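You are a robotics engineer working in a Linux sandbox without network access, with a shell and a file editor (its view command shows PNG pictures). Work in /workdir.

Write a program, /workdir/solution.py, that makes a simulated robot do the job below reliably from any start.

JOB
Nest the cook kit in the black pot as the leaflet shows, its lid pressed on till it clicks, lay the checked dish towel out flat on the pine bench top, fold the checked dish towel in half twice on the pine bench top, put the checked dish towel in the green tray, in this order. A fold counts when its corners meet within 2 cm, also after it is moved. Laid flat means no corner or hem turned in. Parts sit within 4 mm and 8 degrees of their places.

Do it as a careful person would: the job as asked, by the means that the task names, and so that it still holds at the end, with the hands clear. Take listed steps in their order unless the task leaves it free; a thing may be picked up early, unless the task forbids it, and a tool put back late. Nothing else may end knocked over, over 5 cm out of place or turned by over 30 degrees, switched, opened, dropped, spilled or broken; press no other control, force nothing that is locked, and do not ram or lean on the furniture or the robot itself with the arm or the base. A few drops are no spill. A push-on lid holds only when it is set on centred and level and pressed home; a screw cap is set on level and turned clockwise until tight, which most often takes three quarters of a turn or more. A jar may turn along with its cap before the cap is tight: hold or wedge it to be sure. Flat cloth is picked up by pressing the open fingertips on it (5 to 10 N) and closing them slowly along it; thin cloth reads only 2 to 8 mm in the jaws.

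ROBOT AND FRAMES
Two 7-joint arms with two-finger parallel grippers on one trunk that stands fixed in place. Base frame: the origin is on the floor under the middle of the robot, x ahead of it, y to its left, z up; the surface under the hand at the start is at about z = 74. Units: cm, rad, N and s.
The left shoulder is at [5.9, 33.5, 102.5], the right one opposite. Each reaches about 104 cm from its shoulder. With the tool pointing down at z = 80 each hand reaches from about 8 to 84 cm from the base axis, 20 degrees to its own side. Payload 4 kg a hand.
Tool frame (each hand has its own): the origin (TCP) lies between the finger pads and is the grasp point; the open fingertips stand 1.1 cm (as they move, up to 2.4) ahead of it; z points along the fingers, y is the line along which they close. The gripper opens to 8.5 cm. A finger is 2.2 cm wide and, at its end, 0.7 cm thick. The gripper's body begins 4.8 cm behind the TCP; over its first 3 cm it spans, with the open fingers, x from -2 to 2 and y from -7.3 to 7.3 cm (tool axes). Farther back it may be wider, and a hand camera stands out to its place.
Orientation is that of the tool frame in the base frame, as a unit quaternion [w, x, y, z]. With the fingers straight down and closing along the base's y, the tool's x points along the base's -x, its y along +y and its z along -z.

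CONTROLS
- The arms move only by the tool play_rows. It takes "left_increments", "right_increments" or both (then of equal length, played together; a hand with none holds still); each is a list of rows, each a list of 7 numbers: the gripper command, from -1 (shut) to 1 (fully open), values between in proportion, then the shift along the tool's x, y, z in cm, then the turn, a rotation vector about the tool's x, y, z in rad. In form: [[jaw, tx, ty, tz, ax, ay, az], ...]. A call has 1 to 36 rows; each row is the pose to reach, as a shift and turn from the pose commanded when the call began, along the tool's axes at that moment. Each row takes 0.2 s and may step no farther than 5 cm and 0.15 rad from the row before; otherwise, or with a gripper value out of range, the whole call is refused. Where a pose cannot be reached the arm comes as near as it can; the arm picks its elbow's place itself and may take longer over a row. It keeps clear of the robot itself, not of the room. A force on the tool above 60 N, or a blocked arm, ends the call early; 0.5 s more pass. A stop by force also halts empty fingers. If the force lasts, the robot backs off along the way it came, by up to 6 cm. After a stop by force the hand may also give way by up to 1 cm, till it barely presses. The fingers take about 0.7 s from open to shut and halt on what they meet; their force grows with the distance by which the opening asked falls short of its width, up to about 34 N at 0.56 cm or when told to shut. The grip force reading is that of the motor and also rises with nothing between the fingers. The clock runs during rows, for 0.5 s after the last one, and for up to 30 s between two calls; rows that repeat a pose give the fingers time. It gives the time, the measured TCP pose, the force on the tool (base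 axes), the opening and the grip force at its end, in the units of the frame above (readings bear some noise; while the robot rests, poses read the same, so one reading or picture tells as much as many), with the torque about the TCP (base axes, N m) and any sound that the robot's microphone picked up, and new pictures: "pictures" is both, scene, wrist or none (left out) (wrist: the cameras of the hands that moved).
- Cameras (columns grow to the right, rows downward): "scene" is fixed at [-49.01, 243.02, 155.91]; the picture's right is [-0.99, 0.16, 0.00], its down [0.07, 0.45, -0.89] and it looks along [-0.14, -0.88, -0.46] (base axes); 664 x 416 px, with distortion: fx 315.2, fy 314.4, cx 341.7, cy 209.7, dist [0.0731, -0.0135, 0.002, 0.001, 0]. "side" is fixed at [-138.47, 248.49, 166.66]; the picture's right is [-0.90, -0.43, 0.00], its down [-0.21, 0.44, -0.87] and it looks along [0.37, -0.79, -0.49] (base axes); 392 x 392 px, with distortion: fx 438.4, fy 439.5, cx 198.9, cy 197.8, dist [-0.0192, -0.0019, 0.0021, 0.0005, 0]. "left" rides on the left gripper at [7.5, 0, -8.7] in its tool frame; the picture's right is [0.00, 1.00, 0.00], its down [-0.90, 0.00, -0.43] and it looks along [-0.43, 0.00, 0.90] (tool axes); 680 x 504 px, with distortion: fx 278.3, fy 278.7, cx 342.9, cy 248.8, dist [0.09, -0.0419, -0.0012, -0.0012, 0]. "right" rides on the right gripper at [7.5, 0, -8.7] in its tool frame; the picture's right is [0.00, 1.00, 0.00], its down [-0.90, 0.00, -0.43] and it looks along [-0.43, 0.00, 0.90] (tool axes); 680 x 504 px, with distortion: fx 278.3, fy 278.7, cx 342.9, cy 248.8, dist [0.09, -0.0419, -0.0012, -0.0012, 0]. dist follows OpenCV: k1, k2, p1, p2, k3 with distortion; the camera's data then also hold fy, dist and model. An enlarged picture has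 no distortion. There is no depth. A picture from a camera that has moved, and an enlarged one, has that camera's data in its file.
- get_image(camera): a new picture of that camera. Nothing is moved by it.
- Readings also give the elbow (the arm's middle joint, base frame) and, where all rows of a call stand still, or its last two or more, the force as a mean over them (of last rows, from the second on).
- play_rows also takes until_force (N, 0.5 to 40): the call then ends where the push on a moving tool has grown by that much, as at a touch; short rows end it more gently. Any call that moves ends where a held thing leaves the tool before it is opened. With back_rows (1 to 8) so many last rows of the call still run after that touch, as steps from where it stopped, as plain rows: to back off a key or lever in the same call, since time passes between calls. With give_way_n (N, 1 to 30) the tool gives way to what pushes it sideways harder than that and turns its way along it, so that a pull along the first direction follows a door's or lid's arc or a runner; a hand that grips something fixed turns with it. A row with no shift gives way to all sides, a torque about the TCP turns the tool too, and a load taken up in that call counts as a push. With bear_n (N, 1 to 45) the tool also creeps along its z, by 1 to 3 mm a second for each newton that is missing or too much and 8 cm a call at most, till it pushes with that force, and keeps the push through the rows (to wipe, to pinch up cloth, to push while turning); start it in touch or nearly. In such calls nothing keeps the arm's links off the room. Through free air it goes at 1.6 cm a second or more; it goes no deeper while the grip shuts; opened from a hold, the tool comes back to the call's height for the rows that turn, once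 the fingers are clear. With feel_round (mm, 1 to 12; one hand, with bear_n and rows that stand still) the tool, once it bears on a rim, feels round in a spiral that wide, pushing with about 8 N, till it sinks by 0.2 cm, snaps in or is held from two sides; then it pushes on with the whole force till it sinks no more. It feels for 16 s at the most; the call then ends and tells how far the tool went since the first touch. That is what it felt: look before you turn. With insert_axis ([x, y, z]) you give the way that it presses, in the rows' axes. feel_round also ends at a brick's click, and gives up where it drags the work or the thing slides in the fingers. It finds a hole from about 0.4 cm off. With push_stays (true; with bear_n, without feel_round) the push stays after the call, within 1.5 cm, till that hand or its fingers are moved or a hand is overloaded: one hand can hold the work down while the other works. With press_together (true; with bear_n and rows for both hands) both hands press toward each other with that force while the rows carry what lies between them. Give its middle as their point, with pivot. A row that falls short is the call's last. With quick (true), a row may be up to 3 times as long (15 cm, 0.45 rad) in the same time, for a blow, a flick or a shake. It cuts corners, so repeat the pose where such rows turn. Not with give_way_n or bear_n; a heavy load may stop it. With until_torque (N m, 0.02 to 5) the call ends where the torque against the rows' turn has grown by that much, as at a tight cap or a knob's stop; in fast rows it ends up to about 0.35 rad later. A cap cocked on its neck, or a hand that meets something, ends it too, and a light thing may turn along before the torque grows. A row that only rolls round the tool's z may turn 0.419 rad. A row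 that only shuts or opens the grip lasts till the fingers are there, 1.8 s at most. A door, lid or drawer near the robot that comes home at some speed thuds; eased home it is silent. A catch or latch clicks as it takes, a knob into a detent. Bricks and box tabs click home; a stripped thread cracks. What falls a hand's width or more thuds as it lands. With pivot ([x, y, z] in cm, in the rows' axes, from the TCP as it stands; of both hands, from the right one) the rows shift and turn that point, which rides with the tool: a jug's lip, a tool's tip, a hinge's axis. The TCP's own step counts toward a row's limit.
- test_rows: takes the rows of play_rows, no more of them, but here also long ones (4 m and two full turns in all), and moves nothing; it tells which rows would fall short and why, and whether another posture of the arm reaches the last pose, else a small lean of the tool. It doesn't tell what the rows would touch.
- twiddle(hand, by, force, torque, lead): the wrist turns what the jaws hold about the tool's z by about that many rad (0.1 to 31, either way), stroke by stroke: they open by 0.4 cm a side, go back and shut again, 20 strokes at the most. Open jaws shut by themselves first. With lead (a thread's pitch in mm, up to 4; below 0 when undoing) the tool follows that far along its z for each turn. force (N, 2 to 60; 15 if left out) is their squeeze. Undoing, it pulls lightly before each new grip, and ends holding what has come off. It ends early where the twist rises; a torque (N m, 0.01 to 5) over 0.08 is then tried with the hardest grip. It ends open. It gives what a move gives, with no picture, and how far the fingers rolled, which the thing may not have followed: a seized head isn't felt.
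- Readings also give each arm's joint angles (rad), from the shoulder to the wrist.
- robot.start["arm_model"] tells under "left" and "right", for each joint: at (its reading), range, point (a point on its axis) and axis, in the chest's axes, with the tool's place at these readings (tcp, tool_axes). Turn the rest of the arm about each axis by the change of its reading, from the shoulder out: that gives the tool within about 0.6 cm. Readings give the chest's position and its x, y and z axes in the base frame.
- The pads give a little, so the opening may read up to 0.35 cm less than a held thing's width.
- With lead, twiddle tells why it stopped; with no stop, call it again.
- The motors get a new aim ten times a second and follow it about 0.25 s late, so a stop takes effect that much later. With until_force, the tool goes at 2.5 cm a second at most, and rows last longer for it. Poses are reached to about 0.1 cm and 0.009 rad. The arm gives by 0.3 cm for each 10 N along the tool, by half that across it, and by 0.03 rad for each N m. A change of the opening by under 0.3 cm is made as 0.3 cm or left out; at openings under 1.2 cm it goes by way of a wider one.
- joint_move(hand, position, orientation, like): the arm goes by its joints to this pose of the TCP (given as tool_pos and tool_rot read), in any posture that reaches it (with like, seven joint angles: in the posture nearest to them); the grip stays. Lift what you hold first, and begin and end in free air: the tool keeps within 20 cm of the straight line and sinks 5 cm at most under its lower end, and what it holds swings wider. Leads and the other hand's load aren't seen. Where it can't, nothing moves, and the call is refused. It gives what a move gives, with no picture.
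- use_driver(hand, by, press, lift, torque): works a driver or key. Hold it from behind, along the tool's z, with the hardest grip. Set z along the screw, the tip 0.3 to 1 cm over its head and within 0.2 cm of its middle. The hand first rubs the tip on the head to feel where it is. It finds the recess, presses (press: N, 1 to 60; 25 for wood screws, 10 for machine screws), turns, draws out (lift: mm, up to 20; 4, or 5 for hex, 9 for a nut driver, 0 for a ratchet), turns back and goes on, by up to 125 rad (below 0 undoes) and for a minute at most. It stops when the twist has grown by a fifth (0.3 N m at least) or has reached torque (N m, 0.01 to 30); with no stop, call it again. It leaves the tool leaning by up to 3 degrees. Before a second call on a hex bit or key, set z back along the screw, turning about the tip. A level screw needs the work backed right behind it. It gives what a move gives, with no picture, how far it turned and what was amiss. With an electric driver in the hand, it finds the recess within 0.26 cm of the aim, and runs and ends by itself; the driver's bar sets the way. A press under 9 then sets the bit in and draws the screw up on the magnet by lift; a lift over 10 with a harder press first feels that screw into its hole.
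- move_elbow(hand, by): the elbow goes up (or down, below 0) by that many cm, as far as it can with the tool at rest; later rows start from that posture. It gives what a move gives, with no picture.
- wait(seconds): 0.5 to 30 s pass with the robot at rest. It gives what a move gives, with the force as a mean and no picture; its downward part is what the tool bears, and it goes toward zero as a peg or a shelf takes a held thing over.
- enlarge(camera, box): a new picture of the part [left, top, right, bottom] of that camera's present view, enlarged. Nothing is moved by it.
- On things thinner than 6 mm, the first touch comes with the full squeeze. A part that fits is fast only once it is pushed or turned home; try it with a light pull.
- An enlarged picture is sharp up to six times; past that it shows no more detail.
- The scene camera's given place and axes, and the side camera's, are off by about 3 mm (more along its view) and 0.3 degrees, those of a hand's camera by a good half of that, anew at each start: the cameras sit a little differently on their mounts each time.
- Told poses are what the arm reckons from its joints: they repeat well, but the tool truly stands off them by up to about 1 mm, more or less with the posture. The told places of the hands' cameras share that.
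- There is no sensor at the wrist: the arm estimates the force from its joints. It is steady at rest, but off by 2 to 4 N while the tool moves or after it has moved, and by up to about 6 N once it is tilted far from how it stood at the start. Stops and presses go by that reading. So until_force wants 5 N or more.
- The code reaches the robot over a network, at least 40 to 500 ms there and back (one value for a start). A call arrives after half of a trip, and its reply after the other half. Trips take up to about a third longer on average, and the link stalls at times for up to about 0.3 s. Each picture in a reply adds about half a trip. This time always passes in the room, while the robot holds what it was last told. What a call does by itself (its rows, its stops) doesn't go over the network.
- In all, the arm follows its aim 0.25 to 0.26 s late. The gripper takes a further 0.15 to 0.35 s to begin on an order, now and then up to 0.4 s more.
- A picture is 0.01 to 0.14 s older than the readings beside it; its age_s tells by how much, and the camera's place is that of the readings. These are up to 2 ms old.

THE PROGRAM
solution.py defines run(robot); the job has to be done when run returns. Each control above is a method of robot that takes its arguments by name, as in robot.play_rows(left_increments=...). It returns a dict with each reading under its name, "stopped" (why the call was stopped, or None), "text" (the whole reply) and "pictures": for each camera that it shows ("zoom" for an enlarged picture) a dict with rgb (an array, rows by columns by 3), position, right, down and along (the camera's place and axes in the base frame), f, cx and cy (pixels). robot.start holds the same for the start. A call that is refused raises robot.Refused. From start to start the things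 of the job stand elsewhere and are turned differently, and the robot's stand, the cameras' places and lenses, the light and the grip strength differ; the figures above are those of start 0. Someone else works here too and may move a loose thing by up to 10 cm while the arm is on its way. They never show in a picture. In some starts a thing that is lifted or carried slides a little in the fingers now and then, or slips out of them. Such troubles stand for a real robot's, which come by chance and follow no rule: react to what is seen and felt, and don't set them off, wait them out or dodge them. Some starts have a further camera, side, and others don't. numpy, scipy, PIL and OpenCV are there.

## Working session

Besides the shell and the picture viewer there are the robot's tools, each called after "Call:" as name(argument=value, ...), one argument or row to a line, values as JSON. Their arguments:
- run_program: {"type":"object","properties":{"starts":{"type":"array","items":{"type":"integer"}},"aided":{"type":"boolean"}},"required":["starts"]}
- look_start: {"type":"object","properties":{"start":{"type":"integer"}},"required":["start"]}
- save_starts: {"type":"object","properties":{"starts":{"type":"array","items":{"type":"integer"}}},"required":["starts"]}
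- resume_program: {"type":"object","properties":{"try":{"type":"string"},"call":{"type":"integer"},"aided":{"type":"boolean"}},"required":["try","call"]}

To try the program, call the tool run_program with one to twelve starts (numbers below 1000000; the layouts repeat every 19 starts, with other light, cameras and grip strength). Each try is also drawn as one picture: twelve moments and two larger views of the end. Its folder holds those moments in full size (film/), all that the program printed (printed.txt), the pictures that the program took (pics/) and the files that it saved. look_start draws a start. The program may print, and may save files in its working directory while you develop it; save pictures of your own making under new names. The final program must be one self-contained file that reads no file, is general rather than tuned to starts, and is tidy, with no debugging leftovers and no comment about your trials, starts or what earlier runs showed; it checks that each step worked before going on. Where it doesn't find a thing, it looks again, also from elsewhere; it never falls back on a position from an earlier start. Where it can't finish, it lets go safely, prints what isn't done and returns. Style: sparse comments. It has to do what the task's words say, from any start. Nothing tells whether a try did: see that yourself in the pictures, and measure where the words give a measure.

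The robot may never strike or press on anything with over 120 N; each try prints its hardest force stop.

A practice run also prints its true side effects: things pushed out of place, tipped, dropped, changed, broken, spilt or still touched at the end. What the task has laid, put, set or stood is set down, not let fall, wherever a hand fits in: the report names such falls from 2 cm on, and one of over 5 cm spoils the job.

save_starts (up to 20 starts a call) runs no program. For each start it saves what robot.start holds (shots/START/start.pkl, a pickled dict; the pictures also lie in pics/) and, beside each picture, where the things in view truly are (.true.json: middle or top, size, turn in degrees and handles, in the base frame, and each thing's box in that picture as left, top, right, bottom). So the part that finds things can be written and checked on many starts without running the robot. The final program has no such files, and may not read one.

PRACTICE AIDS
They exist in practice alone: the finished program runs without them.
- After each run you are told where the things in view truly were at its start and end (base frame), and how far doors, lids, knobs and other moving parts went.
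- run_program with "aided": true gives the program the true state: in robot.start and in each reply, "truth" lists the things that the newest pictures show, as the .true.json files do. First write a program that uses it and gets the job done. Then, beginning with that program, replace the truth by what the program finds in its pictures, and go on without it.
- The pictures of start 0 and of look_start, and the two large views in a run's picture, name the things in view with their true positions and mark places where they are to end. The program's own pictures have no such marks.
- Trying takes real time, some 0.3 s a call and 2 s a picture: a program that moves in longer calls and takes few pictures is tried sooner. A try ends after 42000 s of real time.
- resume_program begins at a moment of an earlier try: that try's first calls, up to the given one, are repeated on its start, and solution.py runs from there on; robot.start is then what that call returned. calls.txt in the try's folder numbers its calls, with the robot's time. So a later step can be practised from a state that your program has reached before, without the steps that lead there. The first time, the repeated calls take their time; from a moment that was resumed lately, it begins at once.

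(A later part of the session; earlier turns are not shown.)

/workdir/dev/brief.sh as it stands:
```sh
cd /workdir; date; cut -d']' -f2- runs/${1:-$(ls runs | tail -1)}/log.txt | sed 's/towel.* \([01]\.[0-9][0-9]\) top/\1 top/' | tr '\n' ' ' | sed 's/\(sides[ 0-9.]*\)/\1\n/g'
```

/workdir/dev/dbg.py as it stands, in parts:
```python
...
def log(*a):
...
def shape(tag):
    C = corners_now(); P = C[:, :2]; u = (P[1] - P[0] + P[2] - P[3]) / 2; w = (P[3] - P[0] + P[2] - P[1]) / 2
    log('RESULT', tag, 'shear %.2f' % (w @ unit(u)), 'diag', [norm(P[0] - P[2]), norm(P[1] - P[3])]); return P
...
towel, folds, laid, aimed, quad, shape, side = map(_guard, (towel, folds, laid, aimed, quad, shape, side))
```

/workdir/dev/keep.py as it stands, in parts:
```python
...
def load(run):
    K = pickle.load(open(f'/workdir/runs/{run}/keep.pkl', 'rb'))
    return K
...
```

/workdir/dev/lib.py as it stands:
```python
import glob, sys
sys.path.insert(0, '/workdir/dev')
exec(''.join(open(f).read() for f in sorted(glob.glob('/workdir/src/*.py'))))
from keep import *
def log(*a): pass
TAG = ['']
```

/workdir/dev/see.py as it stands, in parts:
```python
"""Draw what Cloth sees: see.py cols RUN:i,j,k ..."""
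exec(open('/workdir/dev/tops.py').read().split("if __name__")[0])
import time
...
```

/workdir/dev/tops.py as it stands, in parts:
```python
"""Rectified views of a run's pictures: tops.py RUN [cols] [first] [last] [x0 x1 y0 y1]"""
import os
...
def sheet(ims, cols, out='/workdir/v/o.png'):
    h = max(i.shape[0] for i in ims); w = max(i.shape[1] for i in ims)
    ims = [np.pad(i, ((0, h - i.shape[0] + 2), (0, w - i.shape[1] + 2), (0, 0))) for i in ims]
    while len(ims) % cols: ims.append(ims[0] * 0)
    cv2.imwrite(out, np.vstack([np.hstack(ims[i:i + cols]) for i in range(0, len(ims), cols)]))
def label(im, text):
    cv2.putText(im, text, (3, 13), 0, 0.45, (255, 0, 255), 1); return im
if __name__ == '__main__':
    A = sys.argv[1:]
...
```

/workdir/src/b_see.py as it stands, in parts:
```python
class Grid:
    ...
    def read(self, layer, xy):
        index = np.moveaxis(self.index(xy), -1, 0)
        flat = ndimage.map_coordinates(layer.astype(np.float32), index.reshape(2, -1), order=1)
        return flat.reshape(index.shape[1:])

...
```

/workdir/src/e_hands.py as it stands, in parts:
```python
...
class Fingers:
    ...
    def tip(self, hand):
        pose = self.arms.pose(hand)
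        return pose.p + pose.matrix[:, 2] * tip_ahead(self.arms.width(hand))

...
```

```bash
cd /workdir; ls -la runs/111*/keep.pkl runs/110*/keep.pkl runs/104*/keep.pkl | awk '{print $5,$9}'; for s in 143 144 145 146 147; do echo "== $s"; cat runs/111_start$s/log.txt | sed 's/^\[\([0-9]*\) \([0-9]*\)s[^]]*\] */\2 /; s/RESULT //; s/, /,/g' | grep -E " lay [01] .*top|UPSET|span|kit|bottom-top|checked max|fan|juts|corner grip|Error|Failed" | cut -c1-84; done; echo; sed -n '/locate can/,$p' runs/111_start142/log.txt | cut -c1-150
```

```text
33825604 runs/104_start124/keep.pkl
38946733 runs/104_start125/keep.pkl
27239421 runs/104_start126/keep.pkl
38866439 runs/104_start127/keep.pkl
27124962 runs/104_start128/keep.pkl
39343814 runs/104_start130/keep.pkl
15652404 runs/104_start131/keep.pkl
29899652 runs/104_start132/keep.pkl
37874294 runs/104_start133/keep.pkl
26663142 runs/104_start134/keep.pkl
34825684 runs/104_start135/keep.pkl
7544803 runs/110_start132/keep.pkl
38779582 runs/111_start137/keep.pkl
37261374 runs/111_start138/keep.pkl
40160857 runs/111_start139/keep.pkl
12403836 runs/111_start142/keep.pkl
== 143
208 kit ok
324 span 43.55
371 span 49.04
440 lay 1 1 0.64 top 3.5 32.1 16.7 43.0 35.2
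550 lay 0 1.00 0.97 top 1.5 43.4 34.9 40.9 32.2
641 lay 1 1.00 0.97 top 1.1 43.3 34.9 42.8 33.1
753 fold1 bottom-top L [-0.1,-0.2,-0.2] R [0.7,-0.8,-0.4]
753 juts [-0.06,0.54,0.09]
765 corner grip 1.12 0.77 16.30 [25.4,-2.69,124.29]
807 UPSET not quartered
889 span 49.73
987 lay 0 1 0.84 top 3.5 29.4 35.4 43.0 34.4
1060 lay 1 1.00 0.96 top 2.0 42.2 35.3 41.2 33.8
1156 lay 0 1.00 0.98 top 1.7 43.5 35.3 42.1 34.6
1221 fold1 bottom-top L [-0.1,-0.6,0.0] R [-0.2,-0.2,-1.8]
1221 juts [0.12,-0.06,-0.01]
1233 corner grip 0.90 0.32 8.90 [21.6,-1.11,125.1]
1274 fan [0.15,0.3] [-0.16,-0.23]
1274 checked max 1.4 [[0.1,-0.5,0.2],[0.0,0.6,-0.6],[-0.2,0.3,0.1],[0.0,-0.4,0.1]] a
1332 corner grip 1.11 0.45 23.60 [20.1,-1.2,126.2]
1364 fan [1.1,2.2] [-0.04,-0.06]
1364 checked max 2.8 [[1.4,-0.4,-0.1],[-1.1,0.6,0.7],[-0.1,0.4,-0.1],[-0.1,-0.6,-0.3
1364 UPSET not in the tray
1517 span 49.46
1585 lay 0 1 0.55 top 3.0 38.2 34.5 39.0 35.0
== 144
233 kit ok
326 span 49.70
400 lay 0 1 0.97 top 1.6 42.8 32.7 42.2 34.7
485 lay 1 1.00 0.91 top 2.5 40.5 34.9 43.3 32.5
557 lay 0 1.00 0.92 top 2.0 43.2 33.6 41.7 28.0
616 lay 1 1.00 0.99 top 1.4 43.6 33.5 40.2 34.8
703 lay 0 1.00 0.98 top 1.4 42.0 34.6 43.3 35.0
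805 span 49.54
870 lay 0 1 0.88 top 2.2 41.6 34.4 41.1 29.3
938 lay 1 1.00 0.98 top 1.1 42.7 34.6 42.7 35.2
1046 fold1 bottom-top L [-0.1,-0.3,-0.8] R [-0.3,0.6,-0.1]
1046 juts [0.07,0.14,0.04]
1057 corner grip 1.35 0.29 22.70 [21.41,-0.48,124.3]
1095 fan [1.15,0.3] [0.12,-0.14]
1095 checked max 1.7 [[0.3,-0.9,0.2],[-0.4,0.6,-0.2],[0.0,-0.1,-0.2],[0.0,0.2,0.4]] 
1152 corner grip 0.61 0.45 14.70 [20.01,-1.11,126.01]
1184 fan [1.15,2.15] [-0.04,0.06]
1184 checked max 2.4 [[0.1,-0.8,-0.2],[-0.3,0.6,0.7],[-1.1,0.1,0.3],[1.1,0.0,-0.7]] 
1184 UPSET not in the tray
1323 span 49.72
1390 lay 1 1 0.97 top 1.3 43.5 35.0 41.1 35.4
1474 lay 0 1.00 0.97 top 1.6 40.0 35.5 43.2 34.4
1560 lay 1 1.00 0.95 top 2.1 42.9 35.1 40.5 34.6
== 145
230 kit ok
355 span 49.73
464 lay 1 1 0.98 top 1.0 42.7 35.1 42.3 35.1
586 fold1 bottom-top L [0.1,-0.1,-0.1] R [0.5,0.0,-0.6]
586 juts [-0.13,0.09,-0.01]
599 corner grip 1.08 0.25 23.80 [21.21,-0.89,125.0]
644 fan [1.9,0.25] [-0.06,-0.04]
644 checked max 2.0 [[-0.4,0.5,-0.0],[0.1,-1.4,0.2],[-0.1,0.6,0.3],[0.2,0.3,-0.4]] a
644 UPSET not quartered
716 UPSET not in view
794 UPSET not in view
871 UPSET not in view
956 UPSET not in view
1028 UPSET not in view
1103 UPSET not in view
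1205 span 41.50
1256 span 43.47
1303 span 47.17
1350 UPSET stopped in row 7 (left hand): the held thing left the tool; the commanded
1456 span 35.32
1523 span 47.55
1583 lay 1 1 0.76 top 2.5 40.2 31.7 22.6 34.3
== 146
218 kit ok
317 span 49.60
379 lay 1 1 0.92 top 2.3 41.5 32.6 43.2 29.2
460 lay 1 -1.00 0.94 top 1.5 40.4 33.6 42.8 30.1
549 lay 0 1.00 0.96 top 1.1 42.4 33.2 40.3 35.2
652 lay 1 1.00 1.00 top 1.1 43.5 35.2 42.6 34.6
742 fold1 bottom-top L [-0.3,0.2,-0.5] R [0.7,-0.2,-0.4]
742 juts [-0.01,-0.01,0.04]
754 corner grip 1.09 0.25 37.90 [21.88,-0.79,124.51]
794 fan [1.15,0.2] [-0.0,-0.15]
794 checked max 2.5 [[-0.1,1.0,-0.2],[0.2,-1.4,0.4],[-0.3,-0.3,0.3],[0.3,0.6,-0.6]] 
856 corner grip 0.73 0.35 38.30 [20.4,-1.1,125.88]
873 corner grip 0.43 0.35 37.70 [20.72,-2.5,127.5]
886 UPSET missed
960 UPSET not in view
1029 UPSET not in view
1101 UPSET not in view
1178 UPSET not in view
1249 UPSET not in view
1315 UPSET not in view
1408 span 35.11
1459 span 37.60
1505 span 40.76
1527 lay 1 1 0.65 top 2.6 41.3 28.9 40.3 9.2
== 147
221 kit ok
339 span 38.43
381 span 40.89
432 span 49.59
498 lay 1 1 0.41 top 3.0 38.8 30.2 26.2 31.9
577 span 49.63
634 lay 0 1 0.86 top 2.5 43.0 33.4 40.8 28.3
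715 lay 1 1.00 0.94 top 1.7 42.1 33.0 42.5 34.8
802 lay 0 1.00 0.98 top 1.2 43.3 34.3 41.8 35.2
888 fold1 bottom-top L [-0.6,1.3,-1.2] R [0.0,0.5,-0.8]
888 juts [0.17,-0.11,-0.01]
900 corner grip 0.84 0.29 11.80 [21.81,-0.71,124.42]
939 fan [0.3,0.25] [0.01,-0.04]
939 checked max 1.1 [[-0.1,-0.2,-0.1],[0.2,0.0,0.0],[-0.2,-0.2,0.5],[0.0,0.3,-0.5]] 
996 corner grip 0.88 0.40 34.40 [20.2,-1.01,125.81]
1028 fan [0.6,2.1] [0.04,-0.19]
1028 checked max 2.3 [[-0.4,-0.4,0.0],[0.2,-0.1,0.0],[1.1,0.0,-0.5],[-0.9,0.4,0.5]] 
1028 UPSET not in the tray
1148 UPSET not in view
1227 UPSET not in view
1329 span 39.39
1376 span 45.32
1440 lay 0 1 0.66 top 3.3 42.2 27.4 30.1 24.0
1552 span 49.80
1613 lay 0 1 0.97 top 1.0 43.5 33.5 42.0 35.1

[53 100s p17] locate can stove [-0.21, 0.13] 0.82 74.90 0.93
[56 105s p18]   hover [-0.14, 0.02] 0.73 true [0.21, -0.13] yaw 2.93 [0.0, 0.0]
[60 116s p18]   width 4.64 4.20
[61 118s p18]    !! heard: thud
[61 118s p18]    !! stopped in row 4 (left hand): the held thing left the tool; the commanded pose is now the measured one
[62 120s p18]    !! heard: thud, thud
[67 129s p19]   inspect pot [-0.08, 0.2] part [0.48, -0.49] 0.34 true [-223.4, 181.0] -74.75 dish [-0.45, 0.21] [-0.4, 0.3]
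[69 132s p20] locate can stove [205.57, -176.49] 0.21 74.90 0.00
```

```bash
cd /workdir; for f in runs/1[01][0-9]_start*/log.txt runs/0*_start49/log.txt; do l=$(grep -A3 "locate can" $f | grep "width" | sed 's/.*width//' | tr '\n' ';'); [ -n "$l" ] && echo "$(dirname $f | cut -d/ -f2) $l $(grep -c 'heard: thud' $f)"; done; for s in 137 138 139 140 141 143 144 147; do grep -E "RESULT (slid|gripped|laid|stowed) max" runs/111_start$s/log.txt | sed 's/^\[\([0-9]*\) \([0-9]*\)s \([^]]*\)\] */\1 \3 /; s/RESULT //; s/, /,/g' | head -4 | cut -c1-140; echo; done
```

```text
104_start124  4.65 18.40; 0
104_start125  4.64 20.70; 0
104_start126  4.77 17.80; 0
104_start127  4.76 17.70; 0
104_start128  4.64 17.20; 0
104_start129  4.73 18.20; 4.76 18.80; 0
104_start130  4.60 17.10; 4.76 18.60; 4.68 17.60; 0
104_start132  4.67 17.80; 0
104_start133  4.68 17.40; 0
104_start134  4.75 17.70; 0
104_start135  4.71 18.10; 0
111_start136  4.76 18.40; 0
111_start137  4.64 17.50; 0
111_start138  4.64 17.90; 0
111_start139  4.67 5.80; 0
111_start140  4.71 17.80; 0
111_start141  4.68 18.10; 0
111_start142  4.64 4.20; 2
111_start143  4.64 17.00; 0
111_start144  4.64 17.80; 0
111_start145  4.76 17.20; 0
111_start146  4.75 17.20; 0
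111_start147  4.60 18.50; 0
026_start49  4.60 17.80; 1
441 p71 slid max 1.6 [[-0.6,-0.2,0.5],[0.8,0.2,-0.3],[0.6,0.3,0.2],[-0.7,-0.3,-0.5]] at [24.4,-9.4,-0.1] top 1.8
445 p71 gripped max 2.0 [[-0.7,0.0,0.3],[1.0,0.0,-0.3],[0.8,0.2,0.0],[-1.0,-0.2,-0.0]] at [24.8,-9.9,2.8] top 3.1
453 p72 laid max 1.7 [[0.3,-0.6,0.2],[-0.2,0.8,-0.3],[0.1,0.8,0.1],[-0.0,-1.0,-0.1]] at [59.8,-62.6,3.9] top 4.1
461 p74 stowed max 3.4 [[1.5,-0.8,-0.8],[-1.0,1.1,0.5],[-0.6,0.6,0.3],[0.0,-1.0,-0.2]] at [62.5,-64.2,1.2] top 3.3

506 p77 slid max 2.7 [[-0.2,0.7,-0.2],[-0.1,-0.3,0.2],[-0.6,-0.5,1.0],[0.8,0.2,-1.2]] at [19.4,-7.4,-0.6] top 2.1
510 p77 gripped max 0.9 [[0.1,0.4,0.3],[-0.1,-0.2,-0.1],[-0.3,-0.3,-0.0],[0.3,0.2,-0.1]] at [19.4,-8.3,2.8] top 3.1
518 p78 laid max 0.8 [[0.1,0.3,0.4],[-0.1,-0.1,-0.3],[0.0,-0.2,-0.2],[-0.1,0.1,0.1]] at [54.7,-62.7,4.1] top 4.5
526 p80 stowed max 2.7 [[0.1,0.1,-0.0],[0.0,-0.3,-0.0],[0.4,-0.7,-1.0],[-0.6,0.9,1.0]] at [56.9,-64.2,1.5] top 3.7

617 p87 slid max 1.4 [[0.3,0.0,-0.2],[-0.5,0.0,-0.3],[-0.4,0.1,0.7],[0.6,-0.2,-0.3]] at [19.3,-9.9,-0.1] top 2.1
621 p87 gripped max 1.6 [[0.3,-0.0,-0.2],[-0.7,-0.0,0.2],[-0.3,0.3,0.5],[0.6,-0.3,-0.6]] at [19.7,-10.4,2.7] top 3.2
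629 p88 laid max 1.3 [[-0.1,0.2,-0.1],[0.1,-0.4,0.2],[0.4,-0.0,0.5],[-0.4,0.4,-0.5]] at [54.4,-62.8,3.7] top 4.2
637 p90 stowed max 2.9 [[-0.7,0.2,0.3],[0.7,-0.6,-0.2],[1.2,-0.3,-0.7],[-1.3,0.7,0.4]] at [55.9,-64.1,1.2] top 3.2

309 p57 slid max 1.9 [[-0.4,0.3,0.1],[-0.3,0.1,0.3],[-0.1,0.0,0.6],[0.6,-0.4,-1.1]] at [24.2,-10.3,-1.6] top 2.5
313 p57 gripped max 2.8 [[-0.4,0.4,0.4],[-0.3,0.3,0.4],[-0.6,0.2,0.5],[1.2,-0.9,-1.3]] at [24.1,-11.3,2.3] top 3.1
321 p58 laid max 2.6 [[0.2,-0.3,0.5],[0.2,-0.2,0.5],[0.3,-0.5,0.5],[-0.8,0.8,-1.5]] at [59.0,-62.8,3.2] top 5.4
329 p60 stowed max 4.0 [[-0.0,-0.2,0.7],[1.0,-0.4,-0.4],[1.3,-0.6,-0.6],[-2.2,1.1,0.4]] at [60.1,-64.5,1.7] top 4.4

323 p58 slid max 1.6 [[-0.1,0.2,0.2],[0.6,0.2,0.4],[-0.2,0.1,0.4],[-0.2,-0.4,-0.9]] at [19.0,-8.4,0.2] top 2.0
327 p58 gripped max 1.6 [[0.0,-0.0,0.0],[0.6,0.2,0.1],[-0.3,0.4,0.6],[-0.3,-0.6,-0.7]] at [19.5,-8.8,2.5] top 3.1
335 p59 laid max 1.6 [[-0.0,-0.1,0.0],[0.1,0.8,0.0],[0.4,-0.1,0.5],[-0.3,-0.6,-0.6]] at [53.8,-61.2,3.5] top 4.1
343 p61 stowed max 3.5 [[-0.5,0.2,-0.2],[0.6,0.8,-0.2],[1.5,-0.6,-0.5],[-1.7,-0.4,1.0]] at [55.6,-62.2,1.0] top 3.3

563 p83 slid max 1.9 [[-0.5,-0.2,0.4],[0.9,0.1,-0.8],[0.1,0.3,0.3],[-0.4,-0.1,0.2]] at [29.3,-9.0,-0.1] top 2.2
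567 p83 gripped max 1.5 [[-0.5,0.0,0.3],[0.8,-0.2,-0.4],[0.3,0.2,0.1],[-0.5,-0.1,0.1]] at [29.6,-9.6,2.7] top 3.0
575 p84 laid max 1.2 [[0.2,-0.4,0.2],[-0.3,0.5,-0.4],[0.0,0.3,0.2],[0.0,-0.5,0.1]] at [64.4,-62.6,3.9] top 4.1
583 p86 stowed max 2.8 [[1.4,-0.4,-0.1],[-1.1,0.6,0.7],[-0.1,0.4,-0.1],[-0.1,-0.6,-0.3]] at [66.9,-63.8,2.3] top 3.5

519 p86 slid max 1.6 [[-0.8,-0.5,-0.1],[0.5,0.5,-0.1],[0.0,0.0,-0.3],[0.2,0.0,0.5]] at [19.2,-7.8,-0.3] top 2.1
523 p86 gripped max 1.6 [[-0.9,-0.3,-0.2],[0.6,0.3,0.1],[0.1,-0.2,-0.3],[0.1,0.2,0.4]] at [19.5,-8.3,2.8] top 3.2
531 p87 laid max 1.8 [[-0.1,-0.9,-0.2],[0.1,0.8,0.2],[-0.2,-0.2,-0.2],[0.3,0.3,0.2]] at [54.2,-63.1,4.0] top 5.3
539 p89 stowed max 2.4 [[0.1,-0.8,-0.2],[-0.3,0.6,0.7],[-1.1,0.1,0.3],[1.1,0.0,-0.7]] at [56.3,-64.2,1.3] top 5.3

456 p76 slid max 1.0 [[-0.2,0.1,-0.3],[0.1,-0.2,-0.0],[-0.1,0.2,0.6],[0.4,-0.0,-0.3]] at [19.2,-7.7,-0.3] top 1.7
460 p76 gripped max 1.1 [[-0.2,0.0,-0.1],[-0.1,-0.1,0.0],[-0.1,0.3,0.5],[0.4,-0.2,-0.4]] at [19.5,-8.3,2.6] top 3.1
468 p77 laid max 1.0 [[-0.0,-0.2,0.0],[-0.0,-0.0,-0.1],[0.4,0.1,0.4],[-0.3,0.1,-0.3]] at [54.5,-62.8,3.7] top 4.2
476 p79 stowed max 2.3 [[-0.4,-0.4,0.0],[0.2,-0.1,0.0],[1.1,0.0,-0.5],[-0.9,0.4,0.5]] at [56.1,-64.0,1.2] top 4.1
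```

```bash
cd /workdir; cat > dev/pick.py <<'EOF'
"""pick.py cols width RUN:idx,idx ..."""
exec(open('/workdir/dev/tops.py').read().split("if __name__")[0])
w = int(sys.argv[2]); ims = []
for a in sys.argv[3:]:
    R, I = a.split(':'); K = load(R if 'start' in R else R.replace('_', '_start'))
    for i in I.split(','):
        for j in ([int(i)] if i.lstrip('-').isdigit() else [j for j, e in enumerate(K) if e['tag'] == i]):
            if K[j]['pictures']:
                im = bgr(pic(K[j])); ims.append(label(cv2.resize(im, (w, im.shape[0] * w // im.shape[1]), interpolation=cv2.INTER_AREA), f'{R} {j} {K[j]["tag"]}'))
sheet(ims, int(sys.argv[1]))
EOF
for s in 137 138 139; do grep -E "RESULT fan" runs/111_start$s/log.txt | cut -c1-30; done
```

```text
[414 1018s p67] RESULT fan [0.
[463 1124s p75] RESULT fan [1.
[479 1139s p73] RESULT fan [0.
[528 1235s p81] RESULT fan [1.
[590 1490s p83] RESULT fan [0.
[639 1594s p91] RESULT fan [1.
```

```bash
cd /workdir; python3 dev/pick.py 4 480 111_137:67,71,72,75 111_138:73,77,78,81 111_139:83,87,88,91
```

```text
(no output)
```

View /workdir/v/o.png

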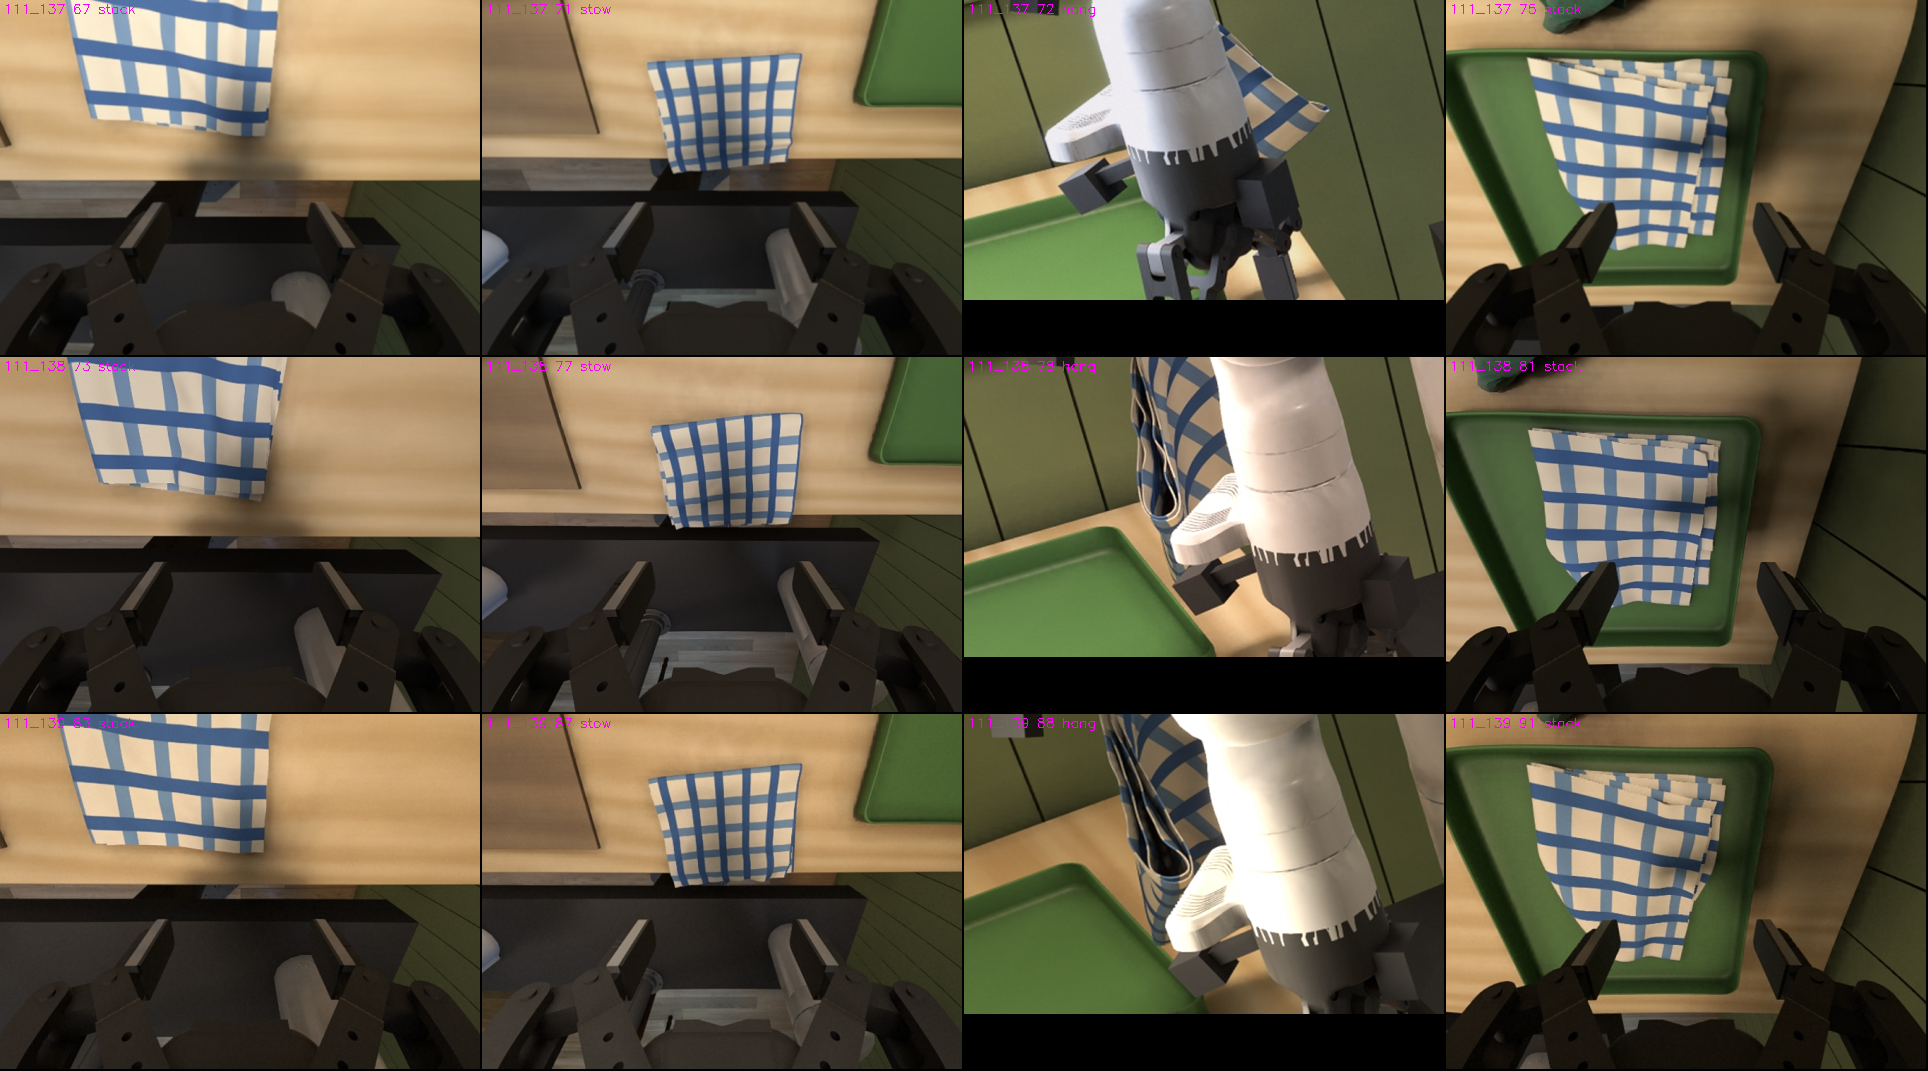

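```bash
cd /workdir; ls -lt dev/t_*.py | head -24 | awk '{print $9,$5}' | tr '\n' ' '; echo; for d in $(ls -d runs/0[5-9]* runs/10[0-3]* runs/10[5-9]*); do l=$(grep -h -E "stowed|in tray|tray max|dragged" $d/log.txt 2>/dev/null | grep RESULT | sed 's/.*RESULT//' | grep -o "^ [a-z ]*\|max [0-9.]*" | tr '\n' ' '); [ -n "$l" ] && echo "$(basename $d) $l"; done; sed -n '/def stow/,/def run/p' dev/src_072/g_towel.py; sed -n '/def stow/,/def run/p' dev/src_104/g_towel.py
```

```text
dev/t_v6.py 449 dev/t_k1.py 750 dev/t_v5.py 415 dev/t_v4.py 1001 dev/t_v3.py 818 dev/t_v2.py 5489 dev/t_v1.py 5165 dev/t_w2.py 4580 dev/t_w1.py 4364 dev/t_z1.py 3245 dev/t_y1.py 4374 dev/t_x1.py 2799 dev/t_p8.py 2008 dev/t_p7.py 2418 dev/t_p6.py 2044 dev/t_p4.py 2032 dev/t_p5.py 1490 dev/t_p3.py 1586 dev/t_p2.py 1435 dev/t_p1.py 1114 dev/t_s1.py 1598 dev/t_s6.py 1262 dev/t_s2.py 1703 dev/t_s5.py 2062 
064_start101  stowed max  
066_start101  stowed max  
067_start101  stowed max  
071_start101  stowed max  
072_start112  stowed max  
072_start113  stowed max  
072_start114  stowed max  
072_start115  stowed max  
072_start116  stowed max  
072_start117  stowed max  
072_start118  stowed max  
072_start119  stowed max  
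072_start120  stowed max  
072_start121  stowed max  
072_start122  stowed max  
072_start123  stowed max  
105_start132  stowed max  
107_start132  stowed max  
108_start132  stowed max  
    def stow(self, cloth):
        """Pinch up all the layers between both hands and draw them over the tray's rim."""
        TAG[0] = 'stow'
        arms, fingers, tray = self.arms, self.fingers, self.bench.tray
        middle, onward, (depth, width) = cloth.outline()
        gap, inset, force = pick('stow', [(6.6, 5.9, 10), (6.5, 3.6, 9)])
        ridge = middle + onward * (depth / 2 - inset)
        poses = self.aim(cloth, self.line_pinches([ridge + side * across(onward) * (width / 2 - 2.6) for side in (1, -1)], gap))
        if len(fingers.pinch(poses, force, OPEN)) < 2:
            raise Upset('missed')
        quad('pinched')
        here, rim, high = fingers.line(), tray.centre[0] - TRAY_SIDE / 2, TRAY_RIM + depth - inset
        end = tray.centre[0] + 10 - inset

        def line(x, z):
            return Line(vec(x, tray.centre[1], z), np.pi / 2, here.span)

        fingers.carry(here._replace(middle=at(here.middle[:2] - 6 * onward, high)), line(rim + 12, high), line(rim - 2, high), step=2.5)
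        arms.pause(0.8)
        fingers.carry(line(rim - 2, high - 2), line(end - 7, TRAY_RIM + 5), line(end + 1, TRAY_FLOOR + 4), line(end, TRAY_FLOOR + 0.8), step=1.5)
        quad('laid')
        fingers.spread(HANDS, gap + 1.2)

    def run(self):
    def stow(self, cloth):
        """Pinch up all the layers between both hands and draw them over the tray's rim."""
        TAG[0] = 'stow'
        arms, fingers, tray = self.arms, self.fingers, self.bench.tray
        middle, onward, (depth, width) = cloth.outline()
        gap, inset, force = 6.6, 5.9, 10
        onward = onward * np.sign(onward[1])
        ridge = middle + onward * (depth / 2 - inset)
        poses = self.aim(cloth, self.line_pinches([ridge + side * across(onward) * (width / 2 - 2.6) for side in (1, -1)], gap))
        if len(fingers.pinch(poses, force, OPEN)) < 2:
            raise Upset('missed')
        quad('pinched')
        here, rim, high = fingers.line(), tray.centre[0] - TRAY_SIDE / 2, TRAY_RIM + depth - inset
        end = tray.centre[0] + 10 - inset

        def line(x, z):
            return Line(vec(x, tray.centre[1], z), np.pi / 2, here.span)

        fingers.carry(here._replace(middle=at(here.middle[:2] - 6 * onward, high)), line(rim + 12, high), line(rim - 2, high), step=2.5)
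        arms.pause(0.8)
        fingers.carry(line(rim - 2, high - 2), line(end - 7, TRAY_RIM + 5), line(end + 1, TRAY_FLOOR + 4), line(end, TRAY_FLOOR + 0.8), step=1.5)
        quad('laid')
        fingers.spread(HANDS, gap + 1.2)

    def run(self):
```

```bash
cd /workdir; for d in $(ls -d runs/07[3-9]* runs/08* runs/09* runs/10[0-3]* runs/10[5-7]*); do l=$(grep -h -E " max [0-9]" $d/log.txt 2>/dev/null | grep RESULT | sed 's/.*RESULT //; s/\[\[.*\]\] top [0-9.]* //; s/ \[\[.*//; s/ max//' | tr '\n' ',' | cut -c1-260); [ -n "$l" ] && echo "$(basename $d | sed s/_start/:/) $l"; done; cat dev/t_w2.py | head -70
```

```text
074:120 hang 23.3,
075:120 hang 4.7,
091:120 laid 9.2,
102:120 mid 16.0,
103:120 mid 22.7,down 3.6,left off 3.5,end 1.3,
105:132 end 2.4,slid 2.6,gripped 1.7,laid 1.5,stowed 1.6,
106:132 released 1.7,end 1.4,slid 2.0,
107:132 end 1.4,slid 2.0,gripped 0.6,laid 0.6,stowed 1.6,

def claim(name, n):
    for i in range(n):
        try:
            os.mkdir('/tmp/claim_%s_%d' % (name, i)); return i
        except FileExistsError: pass
    return _random.SystemRandom().randrange(n)
def close_on(a, ways, gap, press, rows, pin=1.0):
    paths = {}
    for h, way in ways.items():
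        here = a.pose(h)
        paths[h] = [here.but(p=here.p - here.matrix[:, 2] * (tip_ahead(n) - tip_ahead(here.gap)) + at(way * pin * (here.gap - n) / 2, 0), gap=n)
                    for n in [*np.linspace(here.gap, gap, rows + 1)[1:], gap]]
    a.play(paths, **({'bear_n': press} if press else {})); a.gap.update(dict.fromkeys(ways, gap))
def body(robot):
    V = dict(press=9, d=4.7, row=4.3, H=10, lift=(-1.5, 3.0, 8), lean=0.85, gap=5.5, depth=3.2, inset=2.2, start=8.5, zend=2.0); V.update(VARIANTS[claim(NAME, len(VARIANTS))]); print(V)
    a, b, t = setup(robot, *EB); f = t.fingers; t.layers = 2
    cloth = t.look(t.place(18, 22), 118); lattice = cloth.lattice()
    if lattice[4, -1, 0] < lattice[4, 0, 0]: lattice = lattice[:, ::-1]
    if lattice[0, 2, 1] < lattice[-1, 2, 1]: lattice = lattice[::-1]
    C0 = corners_now(); print(np.round(C0[:, :2], 1).tolist())
    def snap(tag, hands=('left',), box=(200, 150, 480, 360)):
        TAG[0] = tag
        for h in hands: a.look(h, box)
        print(tag, np.round(corners_now() - vec(*C0[np.argmin(C0[:, 1]), :2], 74), 1).tolist(), np.round([a.width(h) for h in HANDS], 2), np.round([a.squeeze(h) for h in HANDS]))
    spot = lambda c, r: sheet_fit(lattice, (c, r))[0]
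    m, s = spot(-0.5, V['row']), spot(8.5, V['row']); way = unit(s - m); on = across(way); gap = V['d'] + 0.7
    yaws = {h: angle_of(way) + np.pi / 2 * SIDE[h] for h in HANDS}
    pose = tip_pose('right', at(m + way * (V['d'] - gap / 2), BENCH + 0.3), yaws['right'], gap, way * 0.04 - on * 0.08)
    hem = spot(-0.5 + V['side'] / PITCH, -0.5); g0 = V['arch'] + 0.6
    push = tip_pose('left', at(hem + on * (V['arch'] - g0 / 2), BENCH + 0.2), angle_of(on) + np.pi / 2, g0, on * 0.03)
    a.travel('left', push.shifted(z=6), 90)
    a.travel('right', pose.shifted(x=6, y=-12, z=16), 90)
    f.press({'left': push}, 8); close_on(a, {'left': on}, V['base'], 8, 6); snap('arch')
    a.move('left', a.pose('left').shifted(z=6), step=1.0); snap('left')
    crown = spot(-0.5, -0.5) + on * (V['arch'] - V['base'] / 2 - V['relax'])
    def scoop(depth, gap, z=0.0, centred=False):
        p = Pose(vec(0, 0, 0), yaws['left'], gap, way * V['lean']); M = p.matrix; side_ = M[:, 1] * np.sign(M[2, 1])
        return p.but(p=at(crown + way * depth, BENCH + 0.8 + z) + side_ * V['gap'] / 2 - M[:, 2] * tip_ahead(V['gap']))
    print(a.move('left', scoop(-1.5, V['gap'], 5), step=2.0), a.move('left', scoop(-0.8, V['gap']), step=0.8, until_force=6)); snap('before'); side('before', at(crown, 76), 12)
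    print(a.move('left', scoop(V['depth'], V['gap']), step=0.6)); snap('in')
    a.jaws(['left'], [*np.linspace(V['gap'], 0, 5)[1:], 0, 0, 0]); snap('shut')
    a.move('right', pose.shifted(z=10), pose.shifted(z=5))
    f.press({'right': pose}, V['press']); close_on(a, {'right': way}, 0.0, V['press'], 8)
    a.move('right', a.pose('right').shifted(z=0.4))
    weak = [h for h in HANDS if a.squeeze(h) < 15]
    if 'right' in weak: a.jaws(['right'], [a.width('right') + 0.35, 0, 0, 0])
    r0 = f.tip('right'); r2 = -0.5 + V['arch'] / 2 / PITCH
    l0 = f.tip('left')
    ends = {'left': spot(8.5, r2) - way * (V['depth'] + 0.4 * V['zend']), 'right': s - way * (V['d'] + 0.4 * V['zend'])}
    starts = {'left': l0, 'right': r0}
    def leg(s, z, lean=0.2):
        out = {}
        for h in HANDS:
            L = norm(ends[h] - starts[h][:2]); w = unit(ends[h] - starts[h][:2])
            out[h] = tip_pose(h, at(starts[h][:2] + w * (s if s >= 0 else L + s), BENCH + z), yaws[h], 0.0, way * lean + on * 0.05 if h == 'left' else -on * 0.25)
        return out
    H = V['H']
    print(a.both(leg(4, 8, 0.5), leg(H - 2, H, 0.3), leg(-14, H), step=1.5)); snap('top')
    print(a.both(leg(-H + 2, H - 2), leg(-2, V['zend'] + 2), leg(-0.01, V['zend']), step=1.0)); snap('down')
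    close_on(a, dict.fromkeys(HANDS, way), 6.0, 0, 6, -1.0); a.pause(0.5); snap('open')
    f.withdraw(HANDS)
    TAG[0] = 'end'; t.layers = 4; t.look(ends['left'] + vec(6, 5), 100); a.look('right', (170, 0, 510, 252)); C = corners_now(); print('end max %.1f' % max(norm(p - q) for p in C for q in C), np.round(C - C.mean(0), 1).tolist())
NAME, EB = 'wb', (21.75, 2.0)
VARIANTS = [dict(arch=6.9, base=3.8, side=1.7, relax=0.3, gap=4.0, lean=0.95, depth=2.2)]
run = spied(body)
```

```bash
cd /workdir; cat > dev/f2.py <<'EOF'
import re, sys, glob, ast, numpy as np
for f in sorted(glob.glob('/workdir/runs/%s*/log.txt' % sys.argv[1])):
    for l in open(f):
        if 'bottom-top' in l: f1 = l.split('bottom-top')[1].strip().replace(', ', ',')
        if 'corner grip' in l: g = ' '.join(l.split('grip')[1].split()[:2])
        if 'RESULT rest' in l: jut = l.split(']')[2].split()[0]
        if 'RESULT aim [' in l: tip = np.array(ast.literal_eval(l.split('aim ')[1].split(']')[0] + ']'))
        for tag in ('released', 'checked'):
            if 'RESULT %s max' % tag in l:
                C = np.array(ast.literal_eval(re.search(r'\[\[.*\]\]', l).group(0))) + ast.literal_eval(re.search(r'at (\[.*\])', l).group(1))
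                if abs(C[0, 1] - tip[1]) < 10:
                    C[:, :2] -= tip
                    if tag == 'released': print(f[-11:-8], 'call', l.split()[0][1:], f1, 'grip', g, 'jut', jut)
                    print('    ', tag[:3], ' '.join('(%4.1f %4.1f %3.1f)' % tuple(c) for c in C))
EOF
python3 dev/f2.py 111; sed -n 318,330p runs/111_start141/calls.txt
```

```text
136 call 350 L [-0.5,0.9,-0.1] R [-0.7,1.1,-0.2] grip 1.02 0.28 jut 0.69
     rel ( 1.1 -2.3 0.3) ( 0.3  0.5 1.0) ( 0.7 -0.3 0.1) ( 0.7 -0.5 0.6)
     che ( 1.0 -2.4 0.1) ( 0.2  0.4 0.5) ( 0.6 -0.3 0.1) ( 0.6 -0.6 0.2)
136 call 638 L [-1.1,1.0,-0.7] R [-0.5,2.2,-0.7] grip 1.32 0.28 jut 1.14
     rel ( 1.0 -2.1 0.8) ( 0.9  1.5 1.3) ( 0.7 -0.4 0.1) ( 2.1 -0.2 1.0)
     che ( 1.0 -2.3 0.6) ( 0.3  1.0 0.7) ( 0.6 -0.4 0.1) ( 2.1 -0.1 0.7)
137 call 406 L [0.3,0.2,-0.6] R [0.2,0.1,-0.7] grip 0.53 0.24 jut -0.08
     rel ( 0.3 -0.9 1.3) ( 0.1 -0.2 0.1) (-0.1 -0.2 0.9) ( 0.2 -1.0 0.8)
     che ( 0.1 -1.5 0.8) ( 0.1 -0.2 0.1) (-0.1 -0.2 0.5) ( 0.3 -1.8 0.1)
138 call 471 L [0.4,1.5,-1.9] R [0.1,0.1,-0.9] grip 0.93 0.29 jut 0.09
     rel (-0.0  0.3 0.9) ( 1.0  0.4 0.8) ( 1.3  0.1 2.0) ( 0.1  0.4 0.1)
     che (-0.0  0.2 0.7) ( 0.9  0.3 0.6) ( 1.1  0.0 1.5) ( 0.1  0.3 0.1)
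139 call 582 L [0.4,0.5,-0.4] R [0.1,0.2,-0.2] grip 0.88 0.27 jut -0.18
     rel (-0.1 -0.8 1.0) ( 0.2 -0.7 1.3) ( 0.4 -0.9 2.1) ( 0.0 -0.7 0.3)
     che (-0.2 -0.9 0.3) (-0.4 -1.7 0.1) (-0.4 -1.7 1.0) (-0.1 -0.7 0.1)
140 call 274 L [0.1,0.3,-0.1] R [0.7,-0.2,-0.6] grip 1.09 0.25 jut -0.01
     rel (-0.0 -0.0 0.4) ( 0.3  0.2 0.5) ( 0.3  0.3 0.7) ( 0.7 -0.4 0.1)
     che (-0.0 -0.0 0.3) ( 0.3  0.2 0.5) ( 0.3  0.3 0.7) ( 0.7 -0.4 0.1)
140 call 674 L [0.4,-0.5,-0.6] R [0.0,-0.6,-0.3] grip 1.33 0.28 jut 0.42
     rel ( 0.5 -0.2 0.1) ( 1.2  0.4 2.0) ( 1.5 -1.1 1.5) ( 0.4  0.4 0.3)
     che ( 0.5 -0.2 0.1) ( 0.0 -0.7 0.9) ( 1.3 -1.5 0.7) ( 0.1  0.5 0.2)
141 call 296 L [0.1,0.0,-0.5] R [1.0,-1.3,-0.5] grip 1.13 0.24 jut 0.19
     rel ( 0.2 -0.4 1.2) ( 0.4 -0.4 1.3) ( 0.4 -0.4 1.5) ( 0.6 -0.9 0.1)
     che ( 0.1 -0.4 0.7) ( 0.2  0.1 0.7) ( 0.1 -0.6 0.9) ( 0.6 -0.8 0.1)
141 call 530 L [0.8,-0.4,-2.0] R [1.4,-1.8,-1.0] grip 1.10 0.28 jut 0.09
     rel ( 1.1  1.1 2.4) ( 1.0  0.1 0.1) ( 0.4  0.5 1.3) ( 0.6  0.2 1.5)
     che ( 0.9  0.7 1.9) ( 1.0  0.1 0.1) ( 0.3  0.4 0.9) ( 0.5  0.1 1.0)
143 call 355 L [-0.1,-0.2,-0.2] R [0.7,-0.8,-0.4] grip 1.12 0.77 jut 0.47
     rel ( 0.4 -0.4 0.1) (18.5 20.2 0.3) ( 1.3 -0.9 1.5) (-0.1  0.5 0.6)
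143 call 528 L [-0.1,-0.6,0.0] R [-0.2,-0.2,-1.8] grip 0.90 0.32 jut -0.03
     rel ( 0.2 -0.4 1.2) ( 0.1  0.6 0.1) (-0.0  0.4 1.1) ( 0.1 -0.3 1.1)
     che ( 0.1 -0.5 0.9) (-0.0  0.6 0.1) (-0.2  0.3 0.8) (-0.0 -0.4 0.8)
144 call 484 L [-0.1,-0.3,-0.8] R [-0.3,0.6,-0.1] grip 1.35 0.29 jut 0.19
     rel ( 1.2 -0.8 1.2) ( 0.5  0.6 0.1) ( 0.8 -0.1 0.2) ( 0.8  0.2 1.2)
     che ( 1.0 -0.9 0.5) ( 0.3  0.6 0.1) ( 0.7 -0.1 0.1) ( 0.7  0.2 0.7)
145 call 271 L [0.1,-0.1,-0.1] R [0.5,0.0,-0.6] grip 1.08 0.25 jut 0.09
     rel ( 0.0 -0.0 0.5) ( 0.4 -1.9 0.7) ( 0.2  0.1 0.9) ( 0.5 -0.2 0.0)
     che (-0.1 -0.0 0.5) ( 0.4 -1.9 0.7) ( 0.2  0.1 0.8) ( 0.5 -0.2 0.1)
146 call 352 L [-0.3,0.2,-0.5] R [0.7,-0.2,-0.4] grip 1.09 0.25 jut -0.06
     rel (-0.3  0.5 0.5) ( 0.0 -1.9 1.1) (-0.4 -0.8 1.2) ( 0.2  0.1 0.1)
     che (-0.3  0.5 0.5) ( 0.0 -1.9 1.1) (-0.5 -0.8 1.0) ( 0.1  0.1 0.1)
147 call 421 L [-0.6,1.3,-1.2] R [0.0,0.5,-0.8] grip 0.84 0.29 jut -0.03
     rel ( 0.3  0.1 0.6) ( 0.8  0.4 0.8) ( 0.4  0.2 1.6) ( 0.4  0.6 0.1)
     che ( 0.3  0.1 0.4) ( 0.6  0.3 0.5) ( 0.2  0.1 1.0) ( 0.4  0.6 0.0)
318 632.9 s play_rows
319 634.5 s play_rows
320 635.3 s play_rows
321 636.7 s play_rows
322 636.8 s get_image
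323 637.2 s get_image
324 639.7 s play_rows
325 643.7 s play_rows
326 647.8 s play_rows
327 647.9 s get_image
328 652.7 s play_rows
329 653.9 s play_rows
330 655.3 s wait
```

```bash
cd /workdir; grep -A9 "locate can" runs/111_start139/log.txt | cut -c1-150 | head -9;  grep -A7 "locate can" runs/104_start124/log.txt | cut -c1-150 | head -7; cat runs/109*/log.txt | cut -c1-150; cat dev/t_k1.py; echo; grep -h "  width" runs/0[23]*/log.txt runs/07*/log.txt runs/1[01]*/log.txt | awk '{w=$(NF-1); k=(w>4?"stove":w>2.5?"measure":w>1.8?"lid":"cover"); n[k]++; if ($NF<12) {low[k]++; s[k]=s[k]" "$NF}} END {for (k in n) print k, n[k], low[k], s[k]}'; grep -l "left the tool" runs/0[0-3]*/log.txt runs/072*/log.txt | tr '\n' ' '
```

```text
[55 105s p17] locate can stove [-0.1, 0.06] 0.85 74.90 0.95
[58 110s p18]   hover [-0.1, 0.0] 0.70 true [0.1, -0.06] yaw 2.79 [0.0, 0.0]
[62 117s p18]   width 4.67 5.80
[64 119s p19]   pot [-0.05, -0.03] 0.70 true [0.04, -0.1]
[65 121s p19]   width 4.67 5.80
[70 133s p19]   lowered -0.04
[74 138s p20]   inspect pot [-0.03, 0.08] part [0.02, -0.07] 0.88 true [0.1, -0.1] 0.05 dish [0.05, -0.04] [0.0, 0.0]
[76 140s p21] locate flame cover [-0.12, 0.14] 0.62 74.90 0.91
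[79 146s p22]   hover [-0.2, -0.01] 0.50 true [0.12, -0.14] yaw 2.61 [0.0, 0.0]
[54 93s p17] locate can stove [-0.1, -0.0] 0.82 74.90 0.93
[57 97s p18]   hover [-0.02, 0.01] 0.71 true [0.1, 0.0] yaw 2.85 [0.0, 0.0]
[61 103s p18]   width 4.65 18.40
[62 105s p18]    !! stopped in row 7 (left hand): the held thing left the tool; the commanded pose is now the measured one
[68 116s p19]   inspect pot [-0.1, 0.07] part [-0.27, -1.2] 0.36 true [3.6, 8.3] 0.15 dish [-0.28, 0.03] [-0.1, 0.0]
[70 119s p20] locate can stove [-23.24, -2.09] 0.24 74.90 0.00
[82 142s p26] RESULT kit FAILED the can stove is not nested
[2 104s p0] start [51.42, 24.46, 90.09] [0.08, 0.04, -3.89] 4.65 18.30 {'size': [5.8, 5.8, 4.5], 'yaw': -90.0, 'tilt': 1, 'foot_top_z': [83.9, 88.5]}
[2 104s p0] 18.82
[4 105s p1] slow [52.55, 22.77, 90.04] [0.05, 0.03, -3.84] 4.65 18.40 
[6 107s p2] slow [53.7, 21.14, 90.1] [0.1, 0.06, -3.9] 4.65 18.10 
[8 108s p3] slow [54.73, 19.57, 90.16] [0.07, 0.03, -3.86] 4.65 17.90 
[10 110s p4] slow [55.95, 17.8, 90.04] [0.05, 0.1, -3.84] 4.65 18.10 
[12 111s p5] slow [57.04, 16.22, 90.11] [0.06, 0.08, -3.91] 4.65 18.20 
[13 113s p5]    !! stopped in row 3 (left hand): the held thing left the tool; the commanded pose is now the measured one
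[14 113s p6] slow [58.18, 14.6, 90.12] [-1.28, 0.8, -12.32] 4.09 0.10 
[16 114s p7] slow [59.26, 12.94, 90.05] [-2.46, 2.36, -12.25] 4.40 0.20 
[18 116s p8] slow [60.4, 11.14, 90.08] [-3.6, 4.16, -12.28] 4.40 0.10 
[20 118s p9] fast [51.51, 24.54, 90.11] [5.29, -9.24, -12.31] 4.40 0.10 
[22 121s p10] fast [60.38, 11.19, 90.06] [-3.58, 4.11, -12.26] 4.40 0.10 
[24 123s p11] fast [51.41, 24.52, 90.11] [5.39, -9.22, -12.31] 4.40 0.10 
[26 126s p12] fast [60.4, 11.17, 89.94] [-3.6, 4.13, -12.14] 4.40 0.10 
[28 128s p13] fast [51.42, 24.45, 90.11] [5.38, -9.15, -12.31] 4.40 0.00 
[30 130s p14] fast [60.42, 11.21, 90.13] [-3.62, 4.09, -12.33] 4.40 0.00 

def body(robot):
    a = Arms(robot); a.gap['left'] = 4.4; a.pause(0.5)
    def tell(tag):
        a.look('left'); p = a.pose('left').p; t = TRUTH['purple can stove']
        log(tag, p, np.array(t['centre']) - p, a.width('left'), a.squeeze('left'), {k: v for k, v in t.items() if k not in ('box', 'name', 'centre')} if tag == 'start' else '')
    tell('start')
    here = a.pose('left'); goal = vec(62.0, 8.9, here.p[2]); way = unit(goal - here.p); log(norm(goal - here.p))
    for k in range(1, 9):
        a.move('left', here.but(p=here.p + way * 2.0 * k), step=1.0); tell('slow')
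    for k in range(3):
        a.move('left', here, step=2.5); tell('fast'); a.move('left', here.but(p=here.p + way * 16), step=2.5); tell('fast')
run = spied(body)

stove 111 7  5.20 5.30 4.50 4.90 5.80 5.80 4.20
lid 74  
measure 74  
cover 75  
runs/026_start49/log.txt runs/027_start49/log.txt runs/031_start0/log.txt runs/035_start0/log.txt runs/038_start100/log.txt runs/038_start103/log.txt runs/038_start108/log.txt runs/038_start111/log.txt runs/072_start115/log.txt runs/072_start118/log.txt runs/072_start122/log.txt 
```

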